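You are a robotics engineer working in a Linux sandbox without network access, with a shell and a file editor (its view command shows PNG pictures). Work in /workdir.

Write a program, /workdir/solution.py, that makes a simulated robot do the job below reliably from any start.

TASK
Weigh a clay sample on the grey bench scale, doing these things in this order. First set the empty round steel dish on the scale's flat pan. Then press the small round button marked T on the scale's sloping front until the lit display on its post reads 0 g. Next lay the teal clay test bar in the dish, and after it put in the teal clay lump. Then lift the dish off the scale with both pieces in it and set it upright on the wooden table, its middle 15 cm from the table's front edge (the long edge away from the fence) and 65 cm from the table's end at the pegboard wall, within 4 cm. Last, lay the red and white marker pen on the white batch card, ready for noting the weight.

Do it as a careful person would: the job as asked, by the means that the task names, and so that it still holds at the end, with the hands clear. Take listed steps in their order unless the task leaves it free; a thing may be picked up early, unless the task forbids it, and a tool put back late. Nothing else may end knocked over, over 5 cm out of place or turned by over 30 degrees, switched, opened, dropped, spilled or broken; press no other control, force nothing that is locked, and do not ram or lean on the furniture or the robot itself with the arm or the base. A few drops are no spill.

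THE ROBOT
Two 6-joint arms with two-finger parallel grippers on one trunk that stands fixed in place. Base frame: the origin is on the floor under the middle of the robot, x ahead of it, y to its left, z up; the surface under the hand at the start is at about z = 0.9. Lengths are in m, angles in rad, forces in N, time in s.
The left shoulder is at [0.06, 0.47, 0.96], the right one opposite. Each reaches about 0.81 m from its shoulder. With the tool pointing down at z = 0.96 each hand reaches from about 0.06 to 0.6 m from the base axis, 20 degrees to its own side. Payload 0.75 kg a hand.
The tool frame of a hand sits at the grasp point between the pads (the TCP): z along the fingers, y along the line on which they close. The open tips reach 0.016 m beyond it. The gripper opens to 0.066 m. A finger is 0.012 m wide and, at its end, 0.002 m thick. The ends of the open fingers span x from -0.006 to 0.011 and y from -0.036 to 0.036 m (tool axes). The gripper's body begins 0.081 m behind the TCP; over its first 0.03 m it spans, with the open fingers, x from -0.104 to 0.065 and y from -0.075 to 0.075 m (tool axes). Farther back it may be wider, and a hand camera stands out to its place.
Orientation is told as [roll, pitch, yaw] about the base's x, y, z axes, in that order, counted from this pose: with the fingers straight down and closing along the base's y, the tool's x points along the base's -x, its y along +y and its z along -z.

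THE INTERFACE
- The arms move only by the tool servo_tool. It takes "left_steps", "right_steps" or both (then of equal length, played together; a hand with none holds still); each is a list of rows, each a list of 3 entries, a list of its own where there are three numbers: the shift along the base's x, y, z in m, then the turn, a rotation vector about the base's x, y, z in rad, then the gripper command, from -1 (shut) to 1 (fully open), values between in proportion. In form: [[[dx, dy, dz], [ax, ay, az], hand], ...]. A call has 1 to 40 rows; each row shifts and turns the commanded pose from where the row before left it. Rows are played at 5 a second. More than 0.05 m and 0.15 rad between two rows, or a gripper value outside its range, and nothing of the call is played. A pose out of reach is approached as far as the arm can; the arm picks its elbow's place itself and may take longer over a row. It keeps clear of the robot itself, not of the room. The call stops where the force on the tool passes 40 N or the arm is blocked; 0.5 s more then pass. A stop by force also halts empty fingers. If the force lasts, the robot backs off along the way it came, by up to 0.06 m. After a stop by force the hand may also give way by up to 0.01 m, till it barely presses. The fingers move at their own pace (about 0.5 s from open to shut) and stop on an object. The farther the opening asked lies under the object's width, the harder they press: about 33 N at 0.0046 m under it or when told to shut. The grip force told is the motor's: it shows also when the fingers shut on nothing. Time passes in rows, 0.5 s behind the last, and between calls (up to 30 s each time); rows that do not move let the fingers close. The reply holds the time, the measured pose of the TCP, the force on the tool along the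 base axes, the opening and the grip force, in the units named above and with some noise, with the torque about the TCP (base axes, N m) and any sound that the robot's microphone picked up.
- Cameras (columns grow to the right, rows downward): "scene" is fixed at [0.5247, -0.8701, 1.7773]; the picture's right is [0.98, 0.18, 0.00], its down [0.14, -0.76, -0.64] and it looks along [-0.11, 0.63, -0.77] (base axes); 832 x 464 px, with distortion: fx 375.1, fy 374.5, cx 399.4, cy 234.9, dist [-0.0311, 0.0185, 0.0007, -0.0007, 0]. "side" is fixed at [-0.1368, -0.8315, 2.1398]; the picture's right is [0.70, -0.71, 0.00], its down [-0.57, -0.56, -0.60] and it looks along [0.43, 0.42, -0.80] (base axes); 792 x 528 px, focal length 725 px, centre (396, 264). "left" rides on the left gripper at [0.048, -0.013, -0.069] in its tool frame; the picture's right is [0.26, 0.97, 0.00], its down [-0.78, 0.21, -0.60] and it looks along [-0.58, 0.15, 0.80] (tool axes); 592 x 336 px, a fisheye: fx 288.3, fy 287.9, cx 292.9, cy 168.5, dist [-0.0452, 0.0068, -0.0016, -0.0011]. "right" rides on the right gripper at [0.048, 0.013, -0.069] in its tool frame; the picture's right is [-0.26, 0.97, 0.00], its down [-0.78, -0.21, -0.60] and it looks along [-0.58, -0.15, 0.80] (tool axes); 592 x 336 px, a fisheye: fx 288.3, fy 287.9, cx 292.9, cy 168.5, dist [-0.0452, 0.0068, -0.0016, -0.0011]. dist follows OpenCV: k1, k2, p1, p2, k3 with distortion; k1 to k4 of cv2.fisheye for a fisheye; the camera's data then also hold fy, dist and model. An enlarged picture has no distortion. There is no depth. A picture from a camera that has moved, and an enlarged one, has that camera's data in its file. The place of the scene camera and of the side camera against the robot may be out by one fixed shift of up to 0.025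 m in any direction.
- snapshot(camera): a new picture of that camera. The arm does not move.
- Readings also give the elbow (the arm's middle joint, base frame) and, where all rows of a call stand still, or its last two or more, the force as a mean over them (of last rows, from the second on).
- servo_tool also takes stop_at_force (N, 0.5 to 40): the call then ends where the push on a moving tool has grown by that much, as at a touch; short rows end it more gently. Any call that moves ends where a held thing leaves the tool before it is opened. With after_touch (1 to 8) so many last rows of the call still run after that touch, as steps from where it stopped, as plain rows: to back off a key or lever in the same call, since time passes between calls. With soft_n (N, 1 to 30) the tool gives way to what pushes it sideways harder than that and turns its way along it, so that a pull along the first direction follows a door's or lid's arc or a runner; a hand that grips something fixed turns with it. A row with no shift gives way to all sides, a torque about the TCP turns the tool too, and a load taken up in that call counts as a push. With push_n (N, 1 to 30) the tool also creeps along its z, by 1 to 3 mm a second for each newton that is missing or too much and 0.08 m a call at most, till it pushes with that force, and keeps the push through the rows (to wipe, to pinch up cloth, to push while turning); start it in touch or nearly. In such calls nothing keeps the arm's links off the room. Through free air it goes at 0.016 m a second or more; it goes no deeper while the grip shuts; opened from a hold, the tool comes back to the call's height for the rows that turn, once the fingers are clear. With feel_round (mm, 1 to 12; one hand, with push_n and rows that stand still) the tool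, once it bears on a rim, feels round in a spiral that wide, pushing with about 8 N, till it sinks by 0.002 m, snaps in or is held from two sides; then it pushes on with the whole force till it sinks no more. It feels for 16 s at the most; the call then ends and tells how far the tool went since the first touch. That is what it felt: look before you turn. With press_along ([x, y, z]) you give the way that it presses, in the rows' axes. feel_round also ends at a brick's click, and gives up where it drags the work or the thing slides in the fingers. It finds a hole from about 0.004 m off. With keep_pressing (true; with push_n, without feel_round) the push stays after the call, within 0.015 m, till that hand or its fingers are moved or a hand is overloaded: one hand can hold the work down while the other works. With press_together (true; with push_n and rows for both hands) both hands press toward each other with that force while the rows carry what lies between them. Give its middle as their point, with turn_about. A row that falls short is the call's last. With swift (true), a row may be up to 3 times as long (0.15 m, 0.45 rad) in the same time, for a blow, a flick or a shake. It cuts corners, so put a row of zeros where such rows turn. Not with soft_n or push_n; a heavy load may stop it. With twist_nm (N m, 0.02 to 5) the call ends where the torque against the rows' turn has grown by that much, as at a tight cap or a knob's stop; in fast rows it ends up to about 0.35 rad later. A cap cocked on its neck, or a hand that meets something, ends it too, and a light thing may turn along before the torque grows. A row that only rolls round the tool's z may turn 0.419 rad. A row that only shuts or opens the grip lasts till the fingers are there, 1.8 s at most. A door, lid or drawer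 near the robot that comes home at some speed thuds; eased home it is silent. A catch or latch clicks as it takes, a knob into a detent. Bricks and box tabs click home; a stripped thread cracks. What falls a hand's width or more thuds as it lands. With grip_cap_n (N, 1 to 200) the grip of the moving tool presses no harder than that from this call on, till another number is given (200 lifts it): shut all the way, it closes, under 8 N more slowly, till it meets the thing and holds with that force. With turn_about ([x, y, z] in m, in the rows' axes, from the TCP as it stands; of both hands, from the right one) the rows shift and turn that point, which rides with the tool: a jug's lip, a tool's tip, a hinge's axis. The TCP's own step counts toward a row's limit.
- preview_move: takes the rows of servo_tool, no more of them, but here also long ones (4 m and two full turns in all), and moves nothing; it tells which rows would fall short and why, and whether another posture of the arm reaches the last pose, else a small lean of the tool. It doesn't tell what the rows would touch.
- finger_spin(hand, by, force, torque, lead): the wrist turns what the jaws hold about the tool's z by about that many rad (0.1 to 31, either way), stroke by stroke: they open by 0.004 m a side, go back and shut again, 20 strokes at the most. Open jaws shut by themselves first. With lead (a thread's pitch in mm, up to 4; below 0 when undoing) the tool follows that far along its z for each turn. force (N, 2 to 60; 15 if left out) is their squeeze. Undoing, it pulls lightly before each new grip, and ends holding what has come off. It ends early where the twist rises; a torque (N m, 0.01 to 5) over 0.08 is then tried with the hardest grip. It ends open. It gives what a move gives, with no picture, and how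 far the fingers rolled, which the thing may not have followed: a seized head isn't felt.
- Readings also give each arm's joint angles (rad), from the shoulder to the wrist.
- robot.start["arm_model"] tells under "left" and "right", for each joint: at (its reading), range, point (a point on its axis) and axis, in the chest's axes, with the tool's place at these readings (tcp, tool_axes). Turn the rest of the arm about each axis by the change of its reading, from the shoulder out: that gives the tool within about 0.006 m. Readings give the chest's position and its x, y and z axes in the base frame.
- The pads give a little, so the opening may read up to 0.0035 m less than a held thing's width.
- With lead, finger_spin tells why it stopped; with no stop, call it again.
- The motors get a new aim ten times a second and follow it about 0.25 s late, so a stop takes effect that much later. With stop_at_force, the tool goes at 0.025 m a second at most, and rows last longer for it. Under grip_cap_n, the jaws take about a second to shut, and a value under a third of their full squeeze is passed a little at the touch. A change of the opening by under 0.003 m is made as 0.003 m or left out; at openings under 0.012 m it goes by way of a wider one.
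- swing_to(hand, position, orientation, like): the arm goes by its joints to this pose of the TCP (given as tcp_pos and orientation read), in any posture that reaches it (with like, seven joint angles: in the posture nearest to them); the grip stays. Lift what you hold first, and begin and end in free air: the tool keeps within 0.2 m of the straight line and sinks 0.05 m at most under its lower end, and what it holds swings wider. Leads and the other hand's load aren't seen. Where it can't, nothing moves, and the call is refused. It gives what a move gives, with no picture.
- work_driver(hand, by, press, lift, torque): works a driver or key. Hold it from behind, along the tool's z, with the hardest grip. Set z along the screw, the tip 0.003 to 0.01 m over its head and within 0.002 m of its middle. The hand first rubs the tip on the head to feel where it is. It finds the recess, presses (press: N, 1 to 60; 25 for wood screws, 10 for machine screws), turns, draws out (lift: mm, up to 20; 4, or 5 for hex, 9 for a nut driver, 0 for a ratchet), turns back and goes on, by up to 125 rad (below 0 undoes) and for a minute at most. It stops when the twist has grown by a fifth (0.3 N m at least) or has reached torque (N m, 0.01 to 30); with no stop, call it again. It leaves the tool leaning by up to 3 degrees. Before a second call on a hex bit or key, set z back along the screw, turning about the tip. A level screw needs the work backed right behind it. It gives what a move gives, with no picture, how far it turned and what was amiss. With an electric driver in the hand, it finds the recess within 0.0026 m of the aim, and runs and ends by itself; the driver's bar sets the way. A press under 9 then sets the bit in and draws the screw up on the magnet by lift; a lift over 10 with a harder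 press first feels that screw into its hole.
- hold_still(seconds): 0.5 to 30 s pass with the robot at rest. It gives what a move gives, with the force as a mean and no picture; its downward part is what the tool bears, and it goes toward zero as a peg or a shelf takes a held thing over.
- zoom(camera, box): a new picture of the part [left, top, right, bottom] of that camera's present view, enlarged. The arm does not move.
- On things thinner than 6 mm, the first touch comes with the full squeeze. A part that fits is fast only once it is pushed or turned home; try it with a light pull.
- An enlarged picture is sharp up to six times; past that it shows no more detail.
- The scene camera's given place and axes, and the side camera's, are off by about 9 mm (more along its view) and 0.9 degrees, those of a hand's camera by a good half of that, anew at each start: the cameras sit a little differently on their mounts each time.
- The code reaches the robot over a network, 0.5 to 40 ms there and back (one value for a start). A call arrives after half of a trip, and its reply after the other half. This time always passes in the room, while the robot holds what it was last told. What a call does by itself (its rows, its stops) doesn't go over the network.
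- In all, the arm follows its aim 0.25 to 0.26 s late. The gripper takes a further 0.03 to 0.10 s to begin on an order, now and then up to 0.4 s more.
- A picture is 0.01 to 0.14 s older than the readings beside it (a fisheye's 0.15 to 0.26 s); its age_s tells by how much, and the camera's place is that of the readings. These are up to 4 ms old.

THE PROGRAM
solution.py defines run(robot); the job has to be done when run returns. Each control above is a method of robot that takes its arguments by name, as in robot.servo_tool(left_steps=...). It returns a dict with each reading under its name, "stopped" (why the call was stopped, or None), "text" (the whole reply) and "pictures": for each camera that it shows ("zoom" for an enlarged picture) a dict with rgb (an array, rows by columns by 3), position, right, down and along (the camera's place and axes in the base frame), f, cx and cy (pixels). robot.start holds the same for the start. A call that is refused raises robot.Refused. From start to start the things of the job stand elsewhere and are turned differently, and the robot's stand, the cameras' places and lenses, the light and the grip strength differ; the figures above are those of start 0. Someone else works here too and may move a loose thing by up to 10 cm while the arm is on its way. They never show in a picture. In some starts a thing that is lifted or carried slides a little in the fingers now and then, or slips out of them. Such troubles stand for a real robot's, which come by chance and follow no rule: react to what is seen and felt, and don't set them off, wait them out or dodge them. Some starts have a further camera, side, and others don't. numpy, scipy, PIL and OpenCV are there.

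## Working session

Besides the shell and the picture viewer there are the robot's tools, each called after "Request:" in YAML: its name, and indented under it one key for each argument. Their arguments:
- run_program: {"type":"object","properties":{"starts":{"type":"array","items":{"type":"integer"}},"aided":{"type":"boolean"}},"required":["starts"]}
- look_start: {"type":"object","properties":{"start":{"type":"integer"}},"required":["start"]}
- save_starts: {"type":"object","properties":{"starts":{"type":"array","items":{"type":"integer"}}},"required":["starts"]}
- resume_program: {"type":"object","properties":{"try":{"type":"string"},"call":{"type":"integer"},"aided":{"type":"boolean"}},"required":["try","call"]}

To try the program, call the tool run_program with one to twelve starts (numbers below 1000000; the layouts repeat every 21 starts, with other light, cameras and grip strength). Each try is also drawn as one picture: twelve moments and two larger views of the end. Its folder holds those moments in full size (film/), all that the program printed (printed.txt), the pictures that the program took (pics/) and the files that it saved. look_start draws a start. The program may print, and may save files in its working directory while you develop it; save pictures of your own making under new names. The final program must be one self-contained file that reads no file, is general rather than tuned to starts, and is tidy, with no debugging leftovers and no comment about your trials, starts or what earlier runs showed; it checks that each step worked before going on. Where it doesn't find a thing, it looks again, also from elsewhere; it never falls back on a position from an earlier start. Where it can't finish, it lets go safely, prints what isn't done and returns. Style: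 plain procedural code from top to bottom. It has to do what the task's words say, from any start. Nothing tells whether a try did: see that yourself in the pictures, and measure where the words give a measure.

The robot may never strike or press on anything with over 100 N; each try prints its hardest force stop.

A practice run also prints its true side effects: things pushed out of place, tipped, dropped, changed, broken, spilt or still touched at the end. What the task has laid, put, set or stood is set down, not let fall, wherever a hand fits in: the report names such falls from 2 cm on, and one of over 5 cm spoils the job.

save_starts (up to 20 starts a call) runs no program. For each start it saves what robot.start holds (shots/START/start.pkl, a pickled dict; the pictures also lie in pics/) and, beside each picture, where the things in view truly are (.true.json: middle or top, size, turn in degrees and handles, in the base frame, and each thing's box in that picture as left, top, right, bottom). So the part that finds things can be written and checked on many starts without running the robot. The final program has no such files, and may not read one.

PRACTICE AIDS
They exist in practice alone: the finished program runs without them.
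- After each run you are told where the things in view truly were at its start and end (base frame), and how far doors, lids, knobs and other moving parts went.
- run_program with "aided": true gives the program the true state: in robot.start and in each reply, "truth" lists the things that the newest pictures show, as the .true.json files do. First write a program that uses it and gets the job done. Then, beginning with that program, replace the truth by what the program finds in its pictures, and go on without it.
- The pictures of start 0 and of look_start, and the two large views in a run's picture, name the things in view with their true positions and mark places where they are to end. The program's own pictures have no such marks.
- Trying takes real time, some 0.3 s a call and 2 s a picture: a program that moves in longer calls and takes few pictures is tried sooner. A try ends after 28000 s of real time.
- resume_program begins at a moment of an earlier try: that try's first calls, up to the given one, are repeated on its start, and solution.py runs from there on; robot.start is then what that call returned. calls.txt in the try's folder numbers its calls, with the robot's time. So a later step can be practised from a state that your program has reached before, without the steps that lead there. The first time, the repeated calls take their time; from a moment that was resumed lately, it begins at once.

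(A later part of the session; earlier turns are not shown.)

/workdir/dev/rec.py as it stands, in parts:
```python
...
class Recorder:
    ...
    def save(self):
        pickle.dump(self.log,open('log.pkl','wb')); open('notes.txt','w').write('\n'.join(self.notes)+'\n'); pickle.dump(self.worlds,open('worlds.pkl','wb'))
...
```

Request:
run_program:
  starts: [9001,9002,9003,9004,9005,9006,9007,9008,9009,9010,9011,9012]

```text
start 9001: the program ran to its end; ended at 574 s after 284 calls; force stops 1, the hardest at 40 N; side effects: none; picture: runs/039_start9001/film.png
truly, at the start (base frame, m): steel parts dish middle [0.676, 0.277, 0.921], turned 148.0 degrees; bench scale pan top [0.555, -0.01, 1.005], turned -90.0 degrees; bench scale tare button middle [0.391, -0.07, 0.964], slid to -0.0 (shut 0.0, open 0.002); clay test bar middle [0.564, -0.27, 0.912], turned 36.0 degrees; clay lump middle [0.438, -0.275, 0.909], turned 16.0 degrees; marker pen middle [0.597, -0.44, 0.909], turned -26.0 degrees; batch card middle [0.772, -0.267, 0.901], turned 68.0 degrees; bench scale middle [0.535, -0.01, 1.11], turned -90.0 degrees
truly, at the end (base frame, m): steel parts dish middle [0.369, 0.28, 0.921], turned -162.0 degrees; bench scale pan top [0.555, -0.01, 1.005], turned -90.0 degrees; bench scale tare button middle [0.391, -0.07, 0.964], slid to -0.0 (shut 0.0, open 0.002); clay test bar middle [0.356, 0.278, 0.926], turned 93.0 degrees; clay lump middle [0.394, 0.263, 0.923], turned -36.0 degrees; side table top [0.585, 0.13, 0.9], turned -90.0 degrees; marker pen middle [0.755, -0.278, 0.911], turned 23.0 degrees; batch card middle [0.767, -0.268, 0.901], turned 68.0 degrees
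truly, parts that move: bench scale tare button slides from 0 (shut) to 2 (open) mm: -0 at the start, -0 to 1.7 on the way, -0 at the end
The job is done.

start 9002: the program ran to its end; ended at 746 s after 364 calls; force stops 0; side effects: none; picture: runs/039_start9002/film.png
truly, at the start (base frame, m): steel parts dish middle [0.665, 0.23, 0.921], turned 179.0 degrees; bench scale pan top [0.646, -0.11, 1.005], turned -90.0 degrees; bench scale tare button middle [0.482, -0.17, 0.964], slid to -0.0 (shut 0.0, open 0.002); clay test bar middle [0.626, -0.345, 0.912], turned 103.0 degrees; clay lump middle [0.517, -0.46, 0.909], turned 41.0 degrees; side table top [0.585, 0.03, 0.9], turned -90.0 degrees; marker pen middle [0.63, -0.524, 0.909], turned -85.0 degrees; batch card middle [0.721, -0.463, 0.901], turned 109.0 degrees; bench scale middle [0.626, -0.11, 1.11], turned -90.0 degrees
truly, at the end (base frame, m): steel parts dish middle [0.366, 0.187, 0.921], turned -153.0 degrees; bench scale pan top [0.646, -0.11, 1.005], turned -90.0 degrees; bench scale tare button middle [0.482, -0.17, 0.964], slid to -0.0 (shut 0.0, open 0.002); clay test bar middle [0.363, 0.192, 0.926], turned -33.0 degrees; clay lump middle [0.357, 0.151, 0.923], turned -106.0 degrees; side table top [0.585, 0.03, 0.9], turned -90.0 degrees; marker pen middle [0.721, -0.464, 0.911], turned -25.0 degrees; batch card middle [0.719, -0.463, 0.901], turned 109.0 degrees
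truly, parts that move: bench scale tare button slides from 0 (shut) to 2 (open) mm: -0 at the start, -0 to 2 on the way, -0 at the end
The job is done.

start 9003: the program ran to its end; ended at 548 s after 268 calls; force stops 0; side effects: none; picture: runs/039_start9003/film.png
truly, at the start (base frame, m): steel parts dish middle [0.469, 0.446, 0.921], turned 38.0 degrees; bench scale pan top [0.449, 0.04, 1.005], turned -90.0 degrees; bench scale tare button middle [0.285, -0.02, 0.964], slid to -0.0 (shut 0.0, open 0.002); clay test bar middle [0.464, -0.236, 0.912], turned -15.0 degrees; clay lump middle [0.316, -0.195, 0.909], turned 100.0 degrees; marker pen middle [0.395, -0.381, 0.909], turned -49.0 degrees; batch card middle [0.653, -0.226, 0.901], turned 21.0 degrees; bench scale middle [0.429, 0.04, 1.11], turned -90.0 degrees
truly, at the end (base frame, m): steel parts dish middle [0.37, 0.33, 0.921], turned 38.0 degrees; bench scale pan top [0.449, 0.04, 1.005], turned -90.0 degrees; bench scale tare button middle [0.285, -0.02, 0.964], slid to -0.0 (shut 0.0, open 0.002); clay test bar middle [0.359, 0.336, 0.926], turned 74.0 degrees; clay lump middle [0.393, 0.307, 0.923], turned 124.0 degrees; side table top [0.585, 0.18, 0.9], turned -90.0 degrees; marker pen middle [0.653, -0.224, 0.911], turned 22.0 degrees; batch card middle [0.651, -0.226, 0.901], turned 21.0 degrees
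truly, parts that move: bench scale tare button slides from 0 (shut) to 2 (open) mm: -0 at the start, -0 to 2 on the way, -0 at the end
The job is done.

start 9004: the program ran to its end; ended at 757 s after 391 calls; force stops 0; side effects: none; picture: runs/039_start9004/film.png
truly, at the start (base frame, m): steel parts dish middle [0.761, 0.229, 0.921], turned 98.0 degrees; bench scale pan top [0.61, -0.041, 1.005], turned -90.0 degrees; bench scale tare button middle [0.446, -0.101, 0.964], slid to -0.0 (shut 0.0, open 0.002); clay test bar middle [0.641, -0.386, 0.912], turned -163.0 degrees; clay lump middle [0.428, -0.275, 0.909], turned 13.0 degrees; side table top [0.685, 0.13, 0.9], turned -90.0 degrees; marker pen middle [0.528, -0.473, 0.909], turned -77.0 degrees; batch card middle [0.795, -0.373, 0.901], turned -174.0 degrees; bench scale middle [0.59, -0.041, 1.11], turned -90.0 degrees
truly, at the end (base frame, m): steel parts dish middle [0.471, 0.28, 0.921], turned -4.0 degrees; bench scale pan top [0.61, -0.041, 1.005], turned -90.0 degrees; bench scale tare button middle [0.446, -0.101, 0.964], slid to -0.0 (shut 0.0, open 0.002); clay test bar middle [0.478, 0.283, 0.926], turned 128.0 degrees; clay lump middle [0.44, 0.27, 0.923], turned -175.0 degrees; side table top [0.685, 0.13, 0.9], turned -90.0 degrees; marker pen middle [0.775, -0.373, 0.911], turned 7.0 degrees; batch card middle [0.788, -0.371, 0.901], turned -174.0 degrees
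truly, parts that move: bench scale tare button slides from 0 (shut) to 2 (open) mm: -0 at the start, -0 to 2 on the way, -0 at the end
The job is done.

start 9005: the program ran to its end; ended at 756 s after 371 calls; force stops 0; side effects: none; picture: runs/039_start9005/film.png
truly, at the start (base frame, m): steel parts dish middle [0.755, 0.325, 0.921], turned -173.0 degrees; bench scale pan top [0.621, -0.06, 1.005], turned -90.0 degrees; bench scale tare button middle [0.457, -0.12, 0.964], slid to -0.0 (shut 0.0, open 0.002); clay test bar middle [0.581, -0.398, 0.912], turned -79.0 degrees; clay lump middle [0.543, -0.275, 0.909], turned -104.0 degrees; marker pen middle [0.7, -0.5, 0.909], turned -110.0 degrees; batch card middle [0.805, -0.32, 0.901], turned 128.0 degrees; bench scale middle [0.601, -0.06, 1.11], turned -90.0 degrees
truly, at the end (base frame, m): steel parts dish middle [0.422, 0.229, 0.921], turned 97.0 degrees; bench scale pan top [0.621, -0.06, 1.005], turned -90.0 degrees; bench scale tare button middle [0.457, -0.12, 0.964], slid to -0.0 (shut 0.0, open 0.002); clay test bar middle [0.422, 0.237, 0.926], turned 172.0 degrees; clay lump middle [0.406, 0.201, 0.923], turned -132.0 degrees; marker pen middle [0.79, -0.309, 0.912], turned -171.0 degrees; batch card middle [0.808, -0.319, 0.901], turned 128.0 degrees
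truly, parts that move: bench scale tare button slides from 0 (shut) to 2 (open) mm: -0 at the start, -0 to 2 on the way, -0 at the end
The job is done.

start 9006: the program ran to its end; ended at 594 s after 284 calls; force stops 0; side effects: none; picture: runs/039_start9006/film.png
truly, at the start (base frame, m): steel parts dish middle [0.729, 0.332, 0.921], turned -103.0 degrees; bench scale pan top [0.584, -0.01, 1.005], turned -90.0 degrees; bench scale tare button middle [0.42, -0.07, 0.964], slid to -0.0 (shut 0.0, open 0.002); clay test bar middle [0.576, -0.234, 0.912], turned -124.0 degrees; clay lump middle [0.481, -0.243, 0.909], turned -54.0 degrees; marker pen middle [0.473, -0.388, 0.909], turned -116.0 degrees; batch card middle [0.756, -0.345, 0.901], turned -86.0 degrees; bench scale middle [0.564, -0.01, 1.11], turned -90.0 degrees
truly, at the end (base frame, m): steel parts dish middle [0.371, 0.281, 0.921], turned -87.0 degrees; bench scale pan top [0.584, -0.01, 1.005], turned -90.0 degrees; bench scale tare button middle [0.42, -0.07, 0.964], slid to -0.0 (shut 0.0, open 0.002); clay test bar middle [0.36, 0.28, 0.926], turned -95.0 degrees; clay lump middle [0.398, 0.259, 0.923], turned -52.0 degrees; side table top [0.585, 0.13, 0.9], turned -90.0 degrees; marker pen middle [0.755, -0.345, 0.911], turned -161.0 degrees; batch card middle [0.75, -0.347, 0.901], turned -86.0 degrees
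truly, parts that move: bench scale tare button slides from 0 (shut) to 2 (open) mm: -0 at the start, -0 to 2 on the way, -0 at the end
The job is done.

start 9007: the program ran to its end; ended at 588 s after 281 calls; force stops 0; side effects: none; picture: runs/039_start9007/film.png
truly, at the start (base frame, m): steel parts dish middle [0.591, 0.177, 0.921], turned 178.0 degrees; bench scale pan top [0.56, -0.149, 1.005], turned -90.0 degrees; bench scale tare button middle [0.396, -0.209, 0.964], slid to -0.0 (shut 0.0, open 0.002); clay test bar middle [0.515, -0.38, 0.912], turned 48.0 degrees; clay lump middle [0.339, -0.397, 0.909], turned 135.0 degrees; side table top [0.635, 0.18, 0.9], turned -90.0 degrees; marker pen middle [0.439, -0.529, 0.909], turned 129.0 degrees; batch card middle [0.709, -0.526, 0.901], turned 132.0 degrees; bench scale middle [0.54, -0.149, 1.11], turned -90.0 degrees
truly, at the end (base frame, m): steel parts dish middle [0.426, 0.338, 0.921], turned -147.0 degrees; bench scale pan top [0.56, -0.149, 1.005], turned -90.0 degrees; bench scale tare button middle [0.396, -0.209, 0.964], slid to -0.0 (shut 0.0, open 0.002); clay test bar middle [0.415, 0.338, 0.926], turned 84.0 degrees; clay lump middle [0.453, 0.317, 0.923], turned 137.0 degrees; side table top [0.635, 0.18, 0.9], turned -90.0 degrees; marker pen middle [0.711, -0.528, 0.911], turned 147.0 degrees; batch card middle [0.708, -0.527, 0.901], turned 133.0 degrees
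truly, parts that move: bench scale tare button slides from 0 (shut) to 2 (open) mm: -0 at the start, -0 to 2 on the way, -0 at the end
The job is done.

start 9008: the program ran to its end; ended at 824 s after 372 calls; force stops 0; side effects: none; picture: runs/039_start9008/film.png
truly, at the start (base frame, m): steel parts dish middle [0.682, 0.055, 0.921], turned -85.0 degrees; bench scale pan top [0.56, -0.275, 1.005], turned -90.0 degrees; bench scale tare button middle [0.396, -0.335, 0.964], slid to -0.0 (shut 0.0, open 0.002); clay test bar middle [0.557, -0.575, 0.912], turned 76.0 degrees; clay lump middle [0.427, -0.569, 0.909], turned 4.0 degrees; marker pen middle [0.484, -0.692, 0.909], turned 154.0 degrees; batch card middle [0.68, -0.651, 0.901], turned -138.0 degrees; bench scale middle [0.54, -0.275, 1.11], turned -90.0 degrees
truly, at the end (base frame, m): steel parts dish middle [0.418, 0.134, 0.921], turned -51.0 degrees; bench scale pan top [0.56, -0.275, 1.005], turned -90.0 degrees; bench scale tare button middle [0.396, -0.335, 0.964], slid to -0.0 (shut 0.0, open 0.002); clay test bar middle [0.429, 0.138, 0.926], turned 118.0 degrees; clay lump middle [0.397, 0.112, 0.923], turned 34.0 degrees; side table top [0.635, -0.02, 0.9], turned -90.0 degrees; marker pen middle [0.682, -0.65, 0.911], turned -168.0 degrees; batch card middle [0.679, -0.651, 0.901], turned -138.0 degrees; bench scale middle [0.54, -0.275, 1.11], turned -90.0 degrees
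truly, parts that move: bench scale tare button slides from 0 (shut) to 2 (open) mm: -0 at the start, -0 to 2 on the way, -0 at the end
The pen has slipped out of the fingers.
The job is done.

start 9009: the program ran to its end; ended at 801 s after 380 calls; force stops 0; side effects: none; picture: runs/039_start9009/film.png
truly, at the start (base frame, m): steel parts dish middle [0.535, 0.077, 0.921], turned -141.0 degrees; bench scale pan top [0.479, -0.26, 1.005], turned -90.0 degrees; bench scale tare button middle [0.315, -0.32, 0.964], slid to -0.0 (shut 0.0, open 0.002); clay test bar middle [0.602, -0.519, 0.912], turned 53.0 degrees; clay lump middle [0.363, -0.608, 0.909], turned -121.0 degrees; side table top [0.635, -0.12, 0.9], turned -90.0 degrees; marker pen middle [0.551, -0.62, 0.909], turned 166.0 degrees; batch card middle [0.693, -0.532, 0.901], turned 83.0 degrees; bench scale middle [0.459, -0.26, 1.11], turned -90.0 degrees
truly, at the end (base frame, m): steel parts dish middle [0.419, 0.029, 0.921], turned -116.0 degrees; bench scale pan top [0.479, -0.26, 1.005], turned -90.0 degrees; bench scale tare button middle [0.315, -0.32, 0.964], slid to -0.0 (shut 0.0, open 0.002); clay test bar middle [0.425, 0.036, 0.926], turned 147.0 degrees; clay lump middle [0.409, -0.003, 0.923], turned 68.0 degrees; side table top [0.635, -0.12, 0.9], turned -90.0 degrees; marker pen middle [0.692, -0.524, 0.911], turned -172.0 degrees; batch card middle [0.69, -0.528, 0.901], turned 83.0 degrees; bench scale middle [0.459, -0.26, 1.11], turned -90.0 degrees
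truly, parts that move: bench scale tare button slides from 0 (shut) to 2 (open) mm: -0 at the start, -0 to 2 on the way, -0 at the end
The lump has slipped out of the fingers.
The lump has slipped out of the fingers.
The job is done.

start 9010: the program ran to its end; ended at 591 s after 289 calls; force stops 0; side effects: none; picture: runs/039_start9010/film.png
truly, at the start (base frame, m): steel parts dish middle [0.633, 0.264, 0.921], turned 0.0 degrees; bench scale pan top [0.542, -0.11, 1.005], turned -90.0 degrees; bench scale tare button middle [0.378, -0.17, 0.964], slid to -0.0 (shut 0.0, open 0.002); clay test bar middle [0.537, -0.373, 0.912], turned 30.0 degrees; clay lump middle [0.375, -0.33, 0.909], turned -136.0 degrees; side table top [0.585, 0.03, 0.9], turned -90.0 degrees; marker pen middle [0.45, -0.507, 0.909], turned 99.0 degrees; batch card middle [0.789, -0.434, 0.901], turned 18.0 degrees; bench scale middle [0.522, -0.11, 1.11], turned -90.0 degrees
truly, at the end (base frame, m): steel parts dish middle [0.371, 0.18, 0.921], turned 1.0 degrees; bench scale pan top [0.542, -0.11, 1.005], turned -90.0 degrees; bench scale tare button middle [0.378, -0.17, 0.964], slid to -0.0 (shut 0.0, open 0.002); clay test bar middle [0.364, 0.182, 0.926], turned 76.0 degrees; clay lump middle [0.396, 0.153, 0.923], turned -48.0 degrees; side table top [0.585, 0.03, 0.9], turned -90.0 degrees; marker pen middle [0.764, -0.433, 0.911], turned -173.0 degrees; batch card middle [0.78, -0.43, 0.901], turned 20.0 degrees
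truly, parts that move: bench scale tare button slides from 0 (shut) to 2 (open) mm: -0 at the start, -0 to 2 on the way, -0 at the end
The job is done.

start 9011: the program ran to its end; ended at 702 s after 310 calls; force stops 0; side effects: none; picture: runs/039_start9011/film.png
truly, at the start (base frame, m): steel parts dish middle [0.551, 0.144, 0.921], turned -172.0 degrees; bench scale pan top [0.51, -0.218, 1.005], turned -90.0 degrees; bench scale tare button middle [0.346, -0.278, 0.964], slid to -0.0 (shut 0.0, open 0.002); clay test bar middle [0.574, -0.45, 0.912], turned 168.0 degrees; clay lump middle [0.37, -0.484, 0.909], turned -175.0 degrees; side table top [0.585, 0.03, 0.9], turned -90.0 degrees; marker pen middle [0.41, -0.57, 0.909], turned -178.0 degrees; batch card middle [0.726, -0.532, 0.901], turned 44.0 degrees; bench scale middle [0.49, -0.218, 1.11], turned -90.0 degrees
truly, at the end (base frame, m): steel parts dish middle [0.369, 0.175, 0.921], turned 112.0 degrees; bench scale pan top [0.51, -0.218, 1.005], turned -90.0 degrees; bench scale tare button middle [0.346, -0.278, 0.964], slid to -0.0 (shut 0.0, open 0.002); clay test bar middle [0.371, 0.185, 0.926], turned 180.0 degrees; clay lump middle [0.367, 0.144, 0.923], turned -113.0 degrees; side table top [0.585, 0.03, 0.9], turned -90.0 degrees; marker pen middle [0.729, -0.538, 0.911], turned 29.0 degrees; batch card middle [0.728, -0.534, 0.901], turned 44.0 degrees; bench scale middle [0.49, -0.218, 1.11], turned -90.0 degrees
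truly, parts that move: bench scale tare button slides from 0 (shut) to 2 (open) mm: -0 at the start, -0 to 2 on the way, -0 at the end
The job is done.

start 9012: the program ran to its end; ended at 599 s after 271 calls; force stops 0; side effects: none; picture: runs/039_start9012/film.png
truly, at the start (base frame, m): steel parts dish middle [0.656, 0.272, 0.921], turned -168.0 degrees; bench scale pan top [0.51, -0.114, 1.005], turned -90.0 degrees; bench scale tare button middle [0.346, -0.174, 0.964], slid to -0.0 (shut 0.0, open 0.002); clay test bar middle [0.548, -0.368, 0.912], turned -95.0 degrees; clay lump middle [0.47, -0.329, 0.909], turned -86.0 degrees; marker pen middle [0.416, -0.495, 0.909], turned 144.0 degrees; batch card middle [0.74, -0.409, 0.901], turned 147.0 degrees; bench scale middle [0.49, -0.114, 1.11], turned -90.0 degrees
truly, at the end (base frame, m): steel parts dish middle [0.37, 0.281, 0.921], turned -129.0 degrees; bench scale pan top [0.51, -0.114, 1.005], turned -90.0 degrees; bench scale tare button middle [0.346, -0.174, 0.964], slid to -0.0 (shut 0.0, open 0.002); clay test bar middle [0.377, 0.293, 0.926], turned -44.0 degrees; clay lump middle [0.36, 0.258, 0.923], turned -114.0 degrees; side table top [0.585, 0.13, 0.9], turned -90.0 degrees; marker pen middle [0.738, -0.411, 0.911], turned 163.0 degrees; batch card middle [0.736, -0.412, 0.901], turned 147.0 degrees
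truly, parts that move: bench scale tare button slides from 0 (shut) to 2 (open) mm: -0 at the start, -0 to 2 on the way, -0 at the end
The job is done.
```

```bash
cd /workdir/dev; cat > t93.py <<'E'
import glob,sys,numpy as np,cv2
from PIL import Image,ImageDraw
runs=sorted(glob.glob('/workdir/runs/%s_*'%sys.argv[1])); W=Image.new('RGB',(444*4,252*3))
for i,d in enumerate(runs):
    best=[]
    for f in sorted(glob.glob(d+'/pics/*_left.png')+glob.glob(d+'/pics/*_right.png')):
        im=np.asarray(Image.open(f).convert('RGB')).astype(float)+3
        g=((im[...,1]>1.5*im[...,0])&(im[...,1]>1.3*im[...,2])&(im[...,1]>25)).sum(); best.append((g,f))
    f=max(best)[1]; t=Image.open(f).resize((444,252)); ImageDraw.Draw(t).text((4,4),d[-4:]+' '+f[-14:],fill='yellow'); W.paste(t,(444*(i%4),252*(i//4)))
W.save('/tmp/m.png')
E
python t93.py 039; python - <<'E'
import numpy as np
# start: table xy, dish, bar, lump, pen, card (end)
R={9001:((.585,.13),(.369,.28),(.356,.278),(.394,.263),(.755,-.278),(.767,-.268)),9002:((.585,.03),(.366,.187),(.363,.192),(.357,.151),(.721,-.464),(.719,-.463)),
9003:((.585,.18),(.37,.33),(.359,.336),(.393,.307),(.653,-.224),(.651,-.226)),9004:((.685,.13),(.471,.28),(.478,.283),(.44,.27),(.775,-.373),(.788,-.371)),
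9005:((.635,.08),(.422,.229),(.422,.237),(.406,.201),(.79,-.309),(.808,-.319)),9006:((.585,.13),(.371,.281),(.36,.28),(.398,.259),(.755,-.345),(.75,-.347)),
9007:((.635,.18),(.426,.338),(.415,.338),(.453,.317),(.711,-.528),(.708,-.527)),9008:((.635,-.02),(.418,.134),(.429,.138),(.397,.112),(.682,-.65),(.679,-.651)),
9009:((.635,-.12),(.419,.029),(.425,.036),(.409,-.003),(.692,-.524),(.69,-.528)),9010:((.585,.03),(.371,.18),(.364,.182),(.396,.153),(.764,-.433),(.78,-.43)),
9011:((.585,.03),(.369,.175),(.371,.185),(.367,.144),(.729,-.538),(.728,-.534)),9012:((.585,.13),(.37,.281),(.377,.293),(.36,.258),(.738,-.411),(.736,-.412))}
for s,v in R.items():
    t,d,b,l,p,c=map(np.array,v); n=lambda x:round(1000*np.linalg.norm(x))
    print(s,'dish off goal',n(d-t-[-.215,.15]),'bar',n(b-d),'lump',n(l-d),'pen off card middle',n(p-c))
E
grep -n -i "stop" ../runs/039_start9001/calls.txt | head
```

```text
9001 dish off goal 1 bar 13 lump 30 pen off card middle 16
9002 dish off goal 8 bar 6 lump 37 pen off card middle 2
9003 dish off goal 0 bar 13 lump 33 pen off card middle 3
9004 dish off goal 1 bar 8 lump 33 pen off card middle 13
9005 dish off goal 2 bar 8 lump 32 pen off card middle 21
9006 dish off goal 1 bar 11 lump 35 pen off card middle 5
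9007 dish off goal 10 bar 11 lump 34 pen off card middle 3
9008 dish off goal 4 bar 12 lump 30 pen off card middle 3
9009 dish off goal 1 bar 9 lump 34 pen off card middle 4
9010 dish off goal 1 bar 7 lump 37 pen off card middle 16
9011 dish off goal 5 bar 10 lump 31 pen off card middle 4
9012 dish off goal 1 bar 14 lump 25 pen off card middle 2
```

View /tmp/m.png

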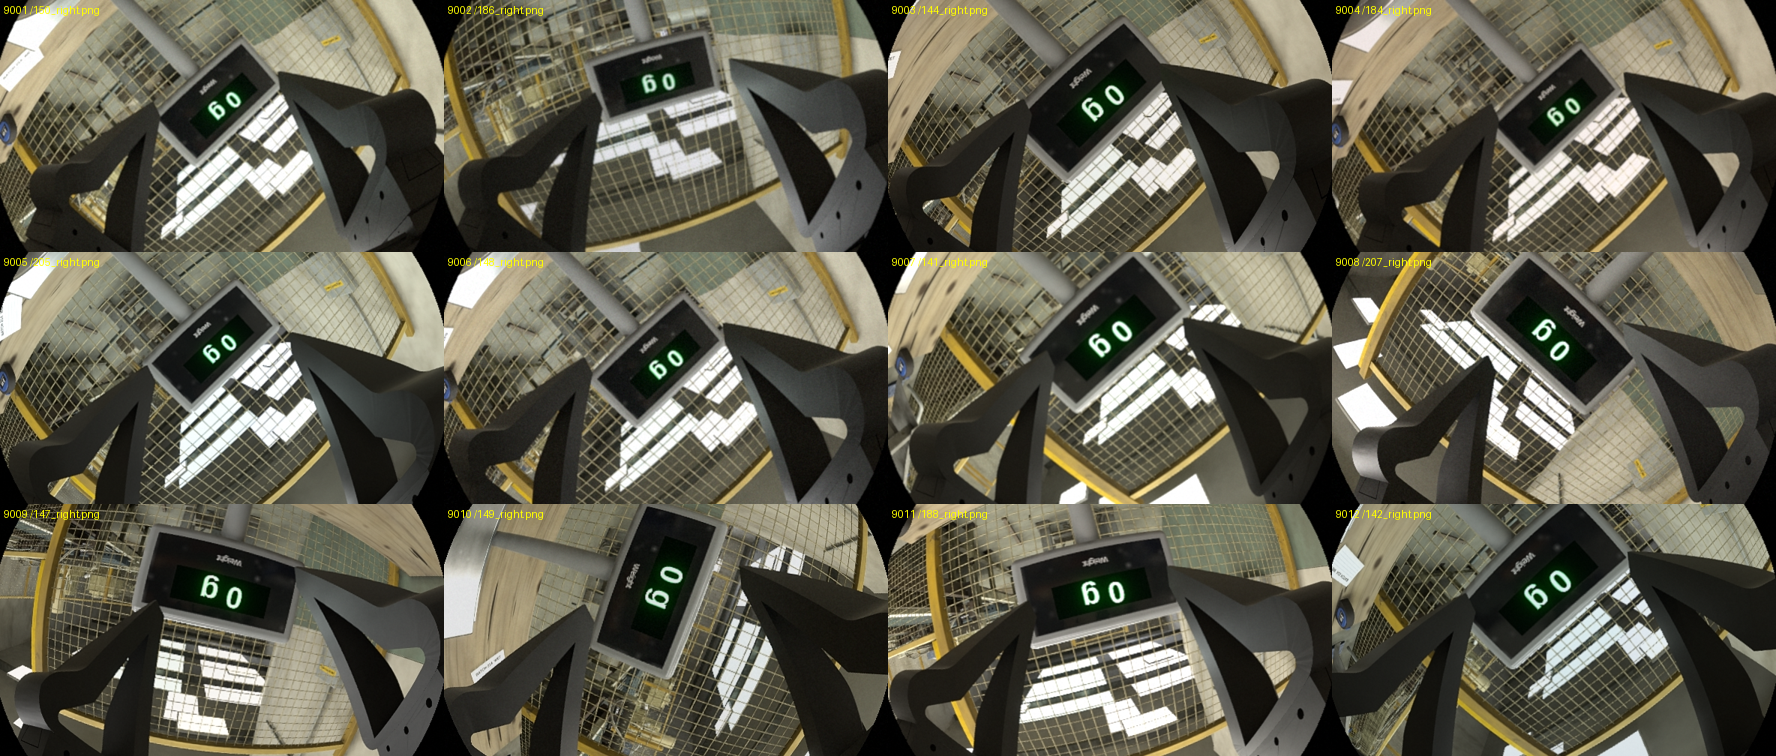

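View /workdir/runs/039_start9009/film.png

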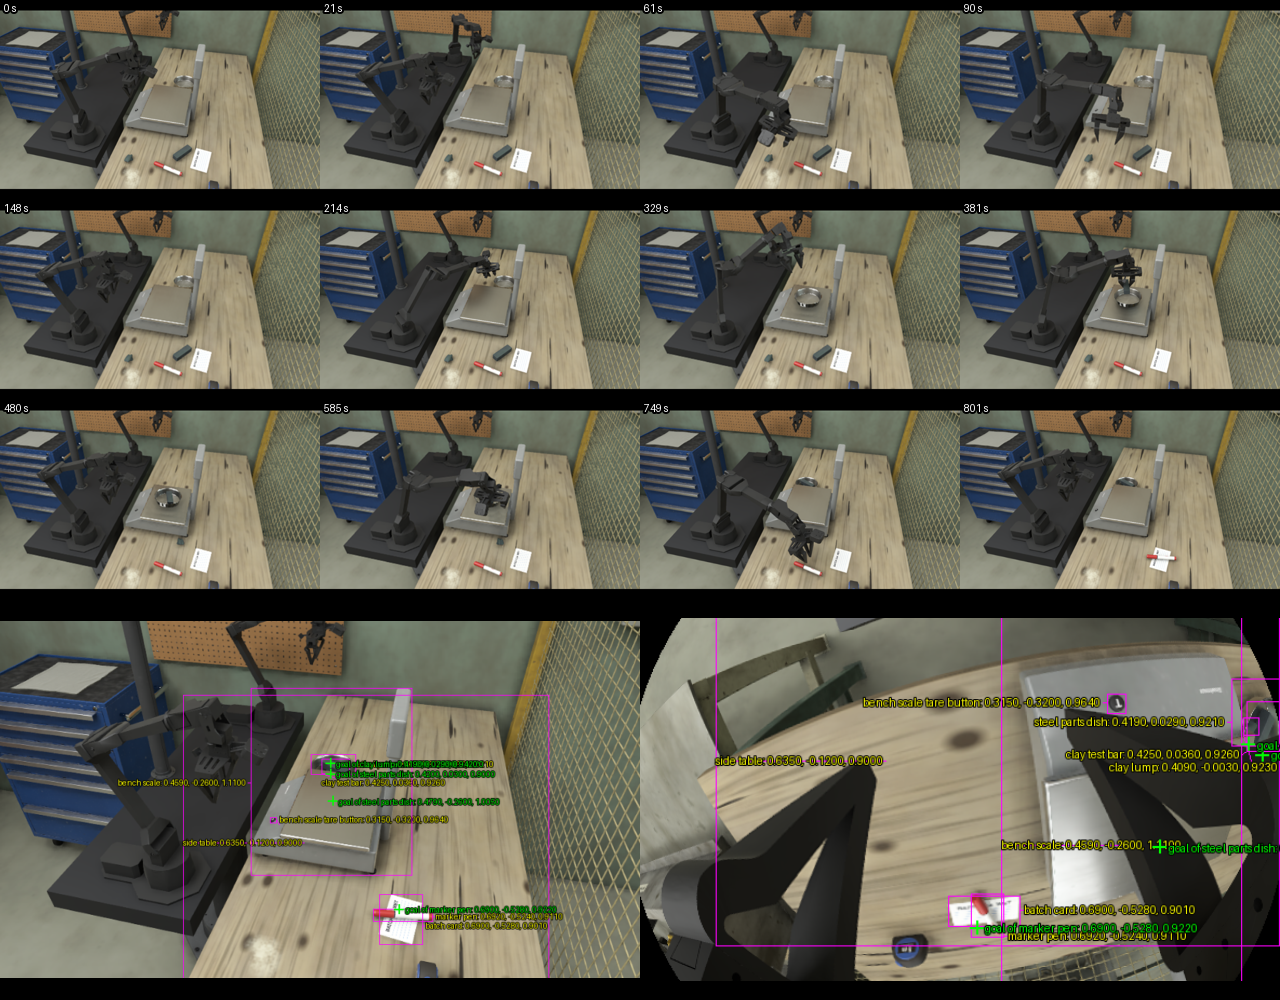

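View /workdir/runs/039_start9001/film.png

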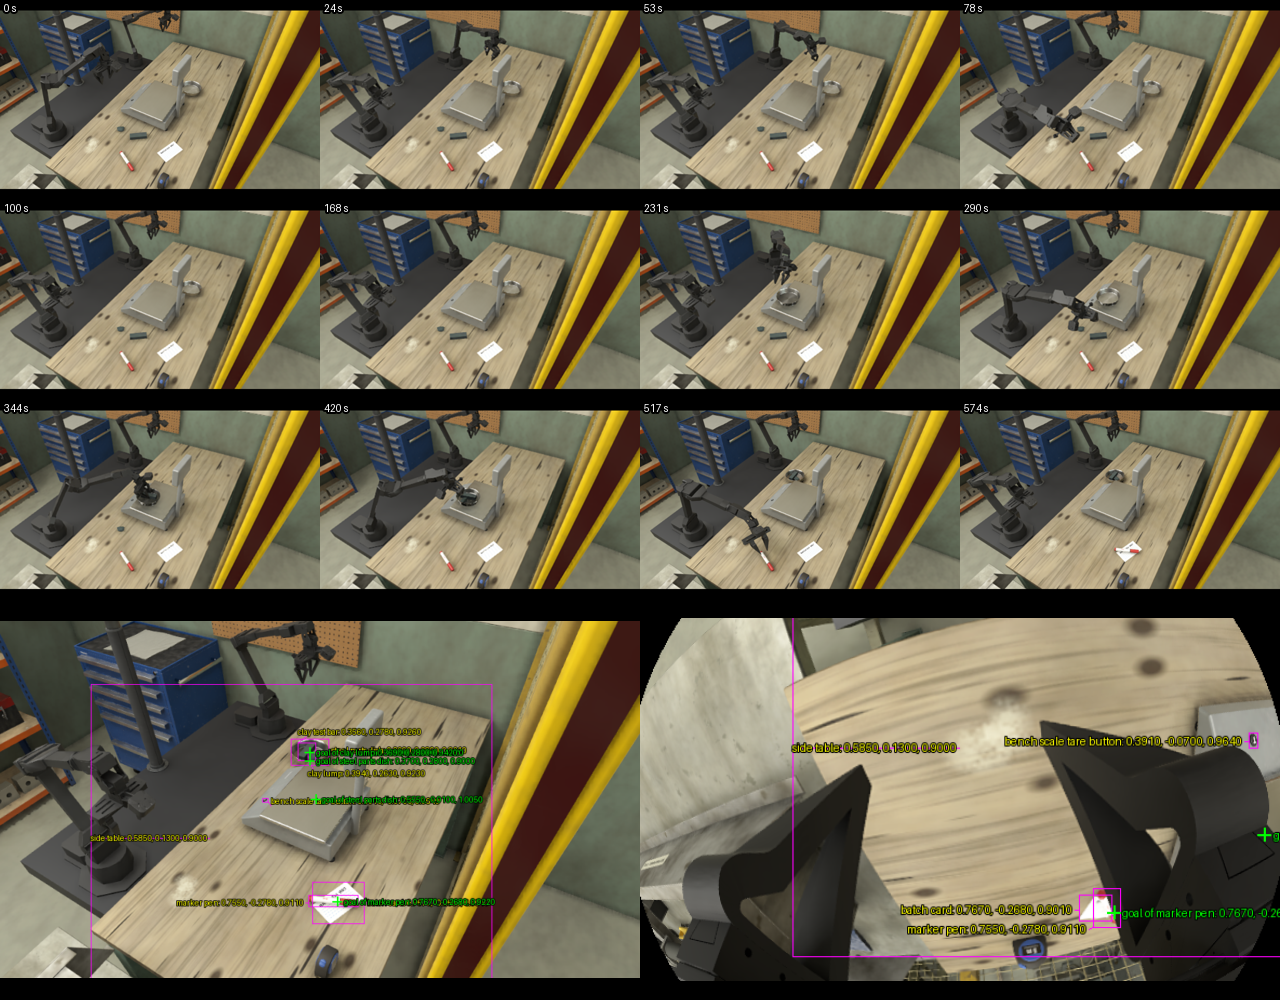

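Request:
run_program:
  starts: [9013,9014,9015,9016,9017,9018,9019,9020,9021,9023,9025,9026]

```text
start 9013: the program ran to its end; ended at 795 s after 401 calls; force stops 0; side effects: none; picture: runs/040_start9013/film.png
truly, at the start (base frame, m): steel parts dish middle [0.734, 0.309, 0.921], turned 155.0 degrees; bench scale pan top [0.671, -0.06, 1.005], turned -90.0 degrees; bench scale tare button middle [0.507, -0.12, 0.964], slid to -0.0 (shut 0.0, open 0.002); clay test bar middle [0.668, -0.298, 0.912], turned 164.0 degrees; clay lump middle [0.525, -0.34, 0.909], turned 64.0 degrees; marker pen middle [0.59, -0.515, 0.909], turned 19.0 degrees; batch card middle [0.806, -0.381, 0.901], turned 27.0 degrees; bench scale middle [0.651, -0.06, 1.11], turned -90.0 degrees
truly, at the end (base frame, m): steel parts dish middle [0.417, 0.226, 0.921], turned 137.0 degrees; bench scale pan top [0.671, -0.06, 1.005], turned -90.0 degrees; bench scale tare button middle [0.507, -0.12, 0.964], slid to -0.0 (shut 0.0, open 0.002); clay test bar middle [0.399, 0.234, 0.926], turned -116.0 degrees; clay lump middle [0.448, 0.215, 0.923], turned 74.0 degrees; side table top [0.635, 0.08, 0.9], turned -90.0 degrees; marker pen middle [0.782, -0.382, 0.911], turned 12.0 degrees; batch card middle [0.799, -0.381, 0.901], turned 27.0 degrees
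truly, parts that move: bench scale tare button slides from 0 (shut) to 2 (open) mm: -0 at the start, -0 to 2 on the way, -0 at the end
The job is done.

start 9014: the program ran to its end; ended at 728 s after 348 calls; force stops 0; side effects: none; picture: runs/040_start9014/film.png
truly, at the start (base frame, m): steel parts dish middle [0.656, 0.178, 0.921], turned 170.0 degrees; bench scale pan top [0.591, -0.16, 1.005], turned -90.0 degrees; bench scale tare button middle [0.427, -0.22, 0.964], slid to -0.0 (shut 0.0, open 0.002); clay test bar middle [0.642, -0.423, 0.912], turned -165.0 degrees; clay lump middle [0.471, -0.379, 0.909], turned 170.0 degrees; marker pen middle [0.644, -0.518, 0.909], turned -150.0 degrees; batch card middle [0.796, -0.438, 0.901], turned -90.0 degrees; bench scale middle [0.571, -0.16, 1.11], turned -90.0 degrees
truly, at the end (base frame, m): steel parts dish middle [0.418, 0.124, 0.921], turned -177.0 degrees; bench scale pan top [0.591, -0.16, 1.005], turned -90.0 degrees; bench scale tare button middle [0.427, -0.22, 0.964], slid to -0.0 (shut 0.0, open 0.002); clay test bar middle [0.425, 0.129, 0.926], turned -68.0 degrees; clay lump middle [0.399, 0.094, 0.923], turned -126.0 degrees; side table top [0.635, -0.02, 0.9], turned -90.0 degrees; marker pen middle [0.795, -0.441, 0.911], turned -180.0 degrees; batch card middle [0.79, -0.439, 0.901], turned -90.0 degrees
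truly, parts that move: bench scale tare button slides from 0 (shut) to 2 (open) mm: -0 at the start, -0 to 2 on the way, -0 at the end
The dish has slipped out of the fingers.
The job is done.

start 9015: the program ran to its end; ended at 645 s after 309 calls; force stops 0; side effects: none; picture: runs/040_start9015/film.png
truly, at the start (base frame, m): steel parts dish middle [0.596, 0.263, 0.921], turned -21.0 degrees; bench scale pan top [0.56, -0.071, 1.005], turned -90.0 degrees; bench scale tare button middle [0.396, -0.131, 0.964], slid to -0.0 (shut 0.0, open 0.002); clay test bar middle [0.545, -0.352, 0.912], turned -11.0 degrees; clay lump middle [0.396, -0.327, 0.909], turned 83.0 degrees; side table top [0.635, 0.13, 0.9], turned -90.0 degrees; marker pen middle [0.492, -0.486, 0.909], turned -30.0 degrees; batch card middle [0.78, -0.333, 0.901], turned 86.0 degrees; bench scale middle [0.54, -0.071, 1.11], turned -90.0 degrees
truly, at the end (base frame, m): steel parts dish middle [0.419, 0.274, 0.921], turned 8.0 degrees; bench scale pan top [0.56, -0.071, 1.005], turned -90.0 degrees; bench scale tare button middle [0.396, -0.131, 0.964], slid to -0.0 (shut 0.0, open 0.002); clay test bar middle [0.407, 0.278, 0.926], turned 70.0 degrees; clay lump middle [0.441, 0.251, 0.923], turned 124.0 degrees; side table top [0.635, 0.13, 0.9], turned -90.0 degrees; marker pen middle [0.768, -0.332, 0.911], turned 10.0 degrees; batch card middle [0.773, -0.333, 0.901], turned 86.0 degrees
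truly, parts that move: bench scale tare button slides from 0 (shut) to 2 (open) mm: -0 at the start, -0 to 2 on the way, -0 at the end
The dish has slipped out of the fingers.
The job is done.

start 9016: the program ran to its end; ended at 723 s after 351 calls; force stops 0; side effects: none; picture: runs/040_start9016/film.png
truly, at the start (base frame, m): steel parts dish middle [0.744, 0.254, 0.921], turned -81.0 degrees; bench scale pan top [0.614, -0.01, 1.005], turned -90.0 degrees; bench scale tare button middle [0.45, -0.07, 0.964], slid to -0.0 (shut 0.0, open 0.002); clay test bar middle [0.585, -0.237, 0.912], turned -107.0 degrees; clay lump middle [0.487, -0.372, 0.909], turned 180.0 degrees; marker pen middle [0.587, -0.465, 0.909], turned 1.0 degrees; batch card middle [0.771, -0.359, 0.901], turned 140.0 degrees; bench scale middle [0.594, -0.01, 1.11], turned -90.0 degrees
truly, at the end (base frame, m): steel parts dish middle [0.363, 0.277, 0.921], turned -86.0 degrees; bench scale pan top [0.614, -0.01, 1.005], turned -90.0 degrees; bench scale tare button middle [0.45, -0.07, 0.964], slid to -0.0 (shut 0.0, open 0.002); clay test bar middle [0.362, 0.283, 0.926], turned -130.0 degrees; clay lump middle [0.383, 0.249, 0.923], turned -73.0 degrees; side table top [0.585, 0.13, 0.9], turned -90.0 degrees; marker pen middle [0.746, -0.359, 0.911], turned 6.0 degrees; batch card middle [0.764, -0.361, 0.901], turned 140.0 degrees
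truly, parts that move: bench scale tare button slides from 0 (shut) to 2 (open) mm: -0 at the start, -0 to 2 on the way, -0 at the end
The job is done.

start 9017: the program ran to its end; ended at 592 s after 275 calls; force stops 0; side effects: none; picture: runs/040_start9017/film.png
truly, at the start (base frame, m): steel parts dish middle [0.546, 0.269, 0.921], turned -113.0 degrees; bench scale pan top [0.51, -0.066, 1.005], turned -90.0 degrees; bench scale tare button middle [0.346, -0.126, 0.964], slid to -0.0 (shut 0.0, open 0.002); clay test bar middle [0.52, -0.296, 0.912], turned -90.0 degrees; clay lump middle [0.458, -0.293, 0.909], turned -26.0 degrees; marker pen middle [0.559, -0.429, 0.909], turned -87.0 degrees; batch card middle [0.676, -0.337, 0.901], turned 73.0 degrees; bench scale middle [0.49, -0.066, 1.11], turned -90.0 degrees
truly, at the end (base frame, m): steel parts dish middle [0.366, 0.328, 0.921], turned -175.0 degrees; bench scale pan top [0.51, -0.066, 1.005], turned -90.0 degrees; bench scale tare button middle [0.346, -0.126, 0.964], slid to -0.0 (shut 0.0, open 0.002); clay test bar middle [0.374, 0.323, 0.926], turned -134.0 degrees; clay lump middle [0.334, 0.338, 0.923], turned 158.0 degrees; side table top [0.585, 0.18, 0.9], turned -90.0 degrees; marker pen middle [0.671, -0.334, 0.911], turned -122.0 degrees; batch card middle [0.674, -0.336, 0.901], turned 73.0 degrees
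truly, parts that move: bench scale tare button slides from 0 (shut) to 2 (open) mm: -0 at the start, -0 to 2 on the way, -0 at the end
The job is done.

start 9018: the program ran to its end; ended at 638 s after 309 calls; force stops 1, the hardest at 42 N; side effects: none; picture: runs/040_start9018/film.png
truly, at the start (base frame, m): steel parts dish middle [0.621, 0.269, 0.921], turned -90.0 degrees; bench scale pan top [0.51, -0.067, 1.005], turned -90.0 degrees; bench scale tare button middle [0.346, -0.127, 0.964], slid to -0.0 (shut 0.0, open 0.002); clay test bar middle [0.49, -0.288, 0.912], turned 131.0 degrees; clay lump middle [0.382, -0.298, 0.909], turned -40.0 degrees; marker pen middle [0.489, -0.516, 0.909], turned 34.0 degrees; batch card middle [0.643, -0.477, 0.901], turned -175.0 degrees; bench scale middle [0.49, -0.067, 1.11], turned -90.0 degrees
truly, at the end (base frame, m): steel parts dish middle [0.368, 0.181, 0.921], turned -124.0 degrees; bench scale pan top [0.51, -0.067, 1.005], turned -90.0 degrees; bench scale tare button middle [0.346, -0.127, 0.964], slid to -0.0 (shut 0.0, open 0.002); clay test bar middle [0.372, 0.193, 0.926], turned 9.0 degrees; clay lump middle [0.362, 0.153, 0.923], turned -122.0 degrees; marker pen middle [0.641, -0.476, 0.911], turned 6.0 degrees; batch card middle [0.642, -0.475, 0.901], turned -175.0 degrees
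truly, parts that move: bench scale tare button slides from 0 (shut) to 2 (open) mm: -0 at the start, -0 to 2 on the way, -0 at the end
The job is done.

start 9019: the program ran to its end; ended at 675 s after 333 calls; force stops 0; side effects: none; picture: runs/040_start9019/film.png
truly, at the start (base frame, m): steel parts dish middle [0.719, 0.363, 0.921], turned 167.0 degrees; bench scale pan top [0.568, -0.01, 1.005], turned -90.0 degrees; bench scale tare button middle [0.404, -0.07, 0.964], slid to -0.0 (shut 0.0, open 0.002); clay test bar middle [0.565, -0.288, 0.912], turned -14.0 degrees; clay lump middle [0.46, -0.226, 0.909], turned 57.0 degrees; marker pen middle [0.556, -0.416, 0.909], turned -69.0 degrees; batch card middle [0.711, -0.318, 0.901], turned 104.0 degrees; bench scale middle [0.548, -0.01, 1.11], turned -90.0 degrees
truly, at the end (base frame, m): steel parts dish middle [0.374, 0.276, 0.921], turned -170.0 degrees; bench scale pan top [0.568, -0.01, 1.005], turned -90.0 degrees; bench scale tare button middle [0.404, -0.07, 0.964], slid to -0.0 (shut 0.0, open 0.002); clay test bar middle [0.368, 0.28, 0.926], turned 75.0 degrees; clay lump middle [0.413, 0.26, 0.923], turned 125.0 degrees; side table top [0.585, 0.13, 0.9], turned -90.0 degrees; marker pen middle [0.711, -0.322, 0.911], turned -16.0 degrees; batch card middle [0.711, -0.321, 0.901], turned 105.0 degrees
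truly, parts that move: bench scale tare button slides from 0 (shut) to 2 (open) mm: -0 at the start, -0 to 2 on the way, -0 at the end
The dish has slipped out of the fingers.
The job is done.

start 9020: the program ran to its end; ended at 715 s after 346 calls; force stops 0; side effects: none; picture: runs/040_start9020/film.png
truly, at the start (base frame, m): steel parts dish middle [0.64, 0.155, 0.921], turned 30.0 degrees; bench scale pan top [0.56, -0.124, 1.005], turned -90.0 degrees; bench scale tare button middle [0.396, -0.184, 0.964], slid to -0.0 (shut 0.0, open 0.002); clay test bar middle [0.561, -0.367, 0.912], turned 158.0 degrees; clay lump middle [0.334, -0.329, 0.909], turned 32.0 degrees; side table top [0.635, 0.08, 0.9], turned -90.0 degrees; marker pen middle [0.69, -0.429, 0.909], turned -101.0 degrees; batch card middle [0.819, -0.416, 0.901], turned 122.0 degrees; bench scale middle [0.54, -0.124, 1.11], turned -90.0 degrees
truly, at the end (base frame, m): steel parts dish middle [0.425, 0.234, 0.921], turned 64.0 degrees; bench scale pan top [0.56, -0.124, 1.005], turned -90.0 degrees; bench scale tare button middle [0.396, -0.184, 0.964], slid to -0.0 (shut 0.0, open 0.002); clay test bar middle [0.411, 0.241, 0.926], turned -121.0 degrees; clay lump middle [0.433, 0.199, 0.923], turned 107.0 degrees; side table top [0.635, 0.08, 0.9], turned -90.0 degrees; marker pen middle [0.804, -0.405, 0.912], turned -177.0 degrees; batch card middle [0.821, -0.416, 0.901], turned 122.0 degrees
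truly, parts that move: bench scale tare button slides from 0 (shut) to 2 (open) mm: -0 at the start, -0 to 2 on the way, -0 at the end
The job is done.

start 9021: the program ran to its end; ended at 671 s after 330 calls; force stops 0; side effects: none; picture: runs/040_start9021/film.png
truly, at the start (base frame, m): steel parts dish middle [0.547, 0.346, 0.921], turned -88.0 degrees; bench scale pan top [0.51, 0.028, 1.005], turned -90.0 degrees; bench scale tare button middle [0.346, -0.032, 0.964], slid to -0.0 (shut 0.0, open 0.002); clay test bar middle [0.392, -0.215, 0.912], turned 52.0 degrees; clay lump middle [0.413, -0.328, 0.909], turned -159.0 degrees; marker pen middle [0.549, -0.365, 0.909], turned -159.0 degrees; batch card middle [0.778, -0.209, 0.901], turned 113.0 degrees; bench scale middle [0.49, 0.028, 1.11], turned -90.0 degrees
truly, at the end (base frame, m): steel parts dish middle [0.37, 0.291, 0.921], turned -50.0 degrees; bench scale pan top [0.51, 0.028, 1.005], turned -90.0 degrees; bench scale tare button middle [0.346, -0.032, 0.964], slid to -0.0 (shut 0.0, open 0.002); clay test bar middle [0.371, 0.299, 0.926], turned 155.0 degrees; clay lump middle [0.369, 0.258, 0.923], turned 82.0 degrees; marker pen middle [0.763, -0.212, 0.911], turned -155.0 degrees; batch card middle [0.778, -0.209, 0.901], turned 113.0 degrees
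truly, parts that move: bench scale tare button slides from 0 (shut) to 2 (open) mm: -0 at the start, -0 to 2 on the way, -0 at the end
The bar has slipped out of the fingers.
The dish has slipped out of the fingers.
The job is done.

start 9023: the program ran to its end; ended at 743 s after 356 calls; force stops 0; side effects: none; picture: runs/040_start9023/film.png
truly, at the start (base frame, m): steel parts dish middle [0.665, 0.23, 0.921], turned 179.0 degrees; bench scale pan top [0.646, -0.11, 1.005], turned -90.0 degrees; bench scale tare button middle [0.482, -0.17, 0.964], slid to -0.0 (shut 0.0, open 0.002); clay test bar middle [0.626, -0.345, 0.912], turned 103.0 degrees; clay lump middle [0.517, -0.46, 0.909], turned 41.0 degrees; marker pen middle [0.63, -0.524, 0.909], turned -85.0 degrees; batch card middle [0.721, -0.463, 0.901], turned 109.0 degrees; bench scale middle [0.626, -0.11, 1.11], turned -90.0 degrees
truly, at the end (base frame, m): steel parts dish middle [0.371, 0.177, 0.921], turned -179.0 degrees; bench scale pan top [0.646, -0.11, 1.005], turned -90.0 degrees; bench scale tare button middle [0.482, -0.17, 0.964], slid to -0.0 (shut 0.0, open 0.002); clay test bar middle [0.369, 0.179, 0.926], turned 142.0 degrees; clay lump middle [0.346, 0.148, 0.923], turned 60.0 degrees; marker pen middle [0.723, -0.464, 0.911], turned -25.0 degrees; batch card middle [0.72, -0.463, 0.901], turned 109.0 degrees
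truly, parts that move: bench scale tare button slides from 0 (shut) to 2 (open) mm: -0 at the start, -0 to 2 on the way, -0 at the end
The bar has slipped out of the fingers.
The job is done.

start 9025: the program ran to its end; ended at 826 s after 423 calls; force stops 0; side effects: none; picture: runs/040_start9025/film.png
truly, at the start (base frame, m): steel parts dish middle [0.761, 0.229, 0.921], turned 98.0 degrees; bench scale pan top [0.61, -0.041, 1.005], turned -90.0 degrees; bench scale tare button middle [0.446, -0.101, 0.964], slid to -0.0 (shut 0.0, open 0.002); clay test bar middle [0.641, -0.386, 0.912], turned -163.0 degrees; clay lump middle [0.428, -0.275, 0.909], turned 13.0 degrees; side table top [0.685, 0.13, 0.9], turned -90.0 degrees; marker pen middle [0.528, -0.473, 0.909], turned -77.0 degrees; batch card middle [0.795, -0.373, 0.901], turned -174.0 degrees; bench scale middle [0.59, -0.041, 1.11], turned -90.0 degrees
truly, at the end (base frame, m): steel parts dish middle [0.47, 0.277, 0.921], turned 0.0 degrees; bench scale pan top [0.61, -0.041, 1.005], turned -90.0 degrees; bench scale tare button middle [0.446, -0.101, 0.964], slid to -0.0 (shut 0.0, open 0.002); clay test bar middle [0.48, 0.284, 0.926], turned 132.0 degrees; clay lump middle [0.442, 0.267, 0.923], turned -3.0 degrees; side table top [0.685, 0.13, 0.9], turned -90.0 degrees; marker pen middle [0.769, -0.377, 0.911], turned 6.0 degrees; batch card middle [0.787, -0.374, 0.901], turned -174.0 degrees
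truly, parts that move: bench scale tare button slides from 0 (shut) to 2 (open) mm: -0 at the start, -0 to 2 on the way, -0 at the end
The job is done.

start 9026: the program ran to its end; ended at 738 s after 366 calls; force stops 0; side effects: none; picture: runs/040_start9026/film.png
truly, at the start (base frame, m): steel parts dish middle [0.755, 0.325, 0.921], turned -173.0 degrees; bench scale pan top [0.621, -0.06, 1.005], turned -90.0 degrees; bench scale tare button middle [0.457, -0.12, 0.964], slid to -0.0 (shut 0.0, open 0.002); clay test bar middle [0.581, -0.398, 0.912], turned -79.0 degrees; clay lump middle [0.543, -0.275, 0.909], turned -104.0 degrees; marker pen middle [0.7, -0.5, 0.909], turned -110.0 degrees; batch card middle [0.805, -0.32, 0.901], turned 128.0 degrees; bench scale middle [0.601, -0.06, 1.11], turned -90.0 degrees
truly, at the end (base frame, m): steel parts dish middle [0.423, 0.229, 0.921], turned 163.0 degrees; bench scale pan top [0.621, -0.06, 1.005], turned -90.0 degrees; bench scale tare button middle [0.457, -0.12, 0.964], slid to -0.0 (shut 0.0, open 0.002); clay test bar middle [0.425, 0.234, 0.926], turned 3.0 degrees; clay lump middle [0.417, 0.196, 0.923], turned -125.0 degrees; marker pen middle [0.789, -0.31, 0.912], turned -173.0 degrees; batch card middle [0.805, -0.32, 0.901], turned 128.0 degrees
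truly, parts that move: bench scale tare button slides from 0 (shut) to 2 (open) mm: -0 at the start, -0 to 2 on the way, -0 at the end
The job is done.
```

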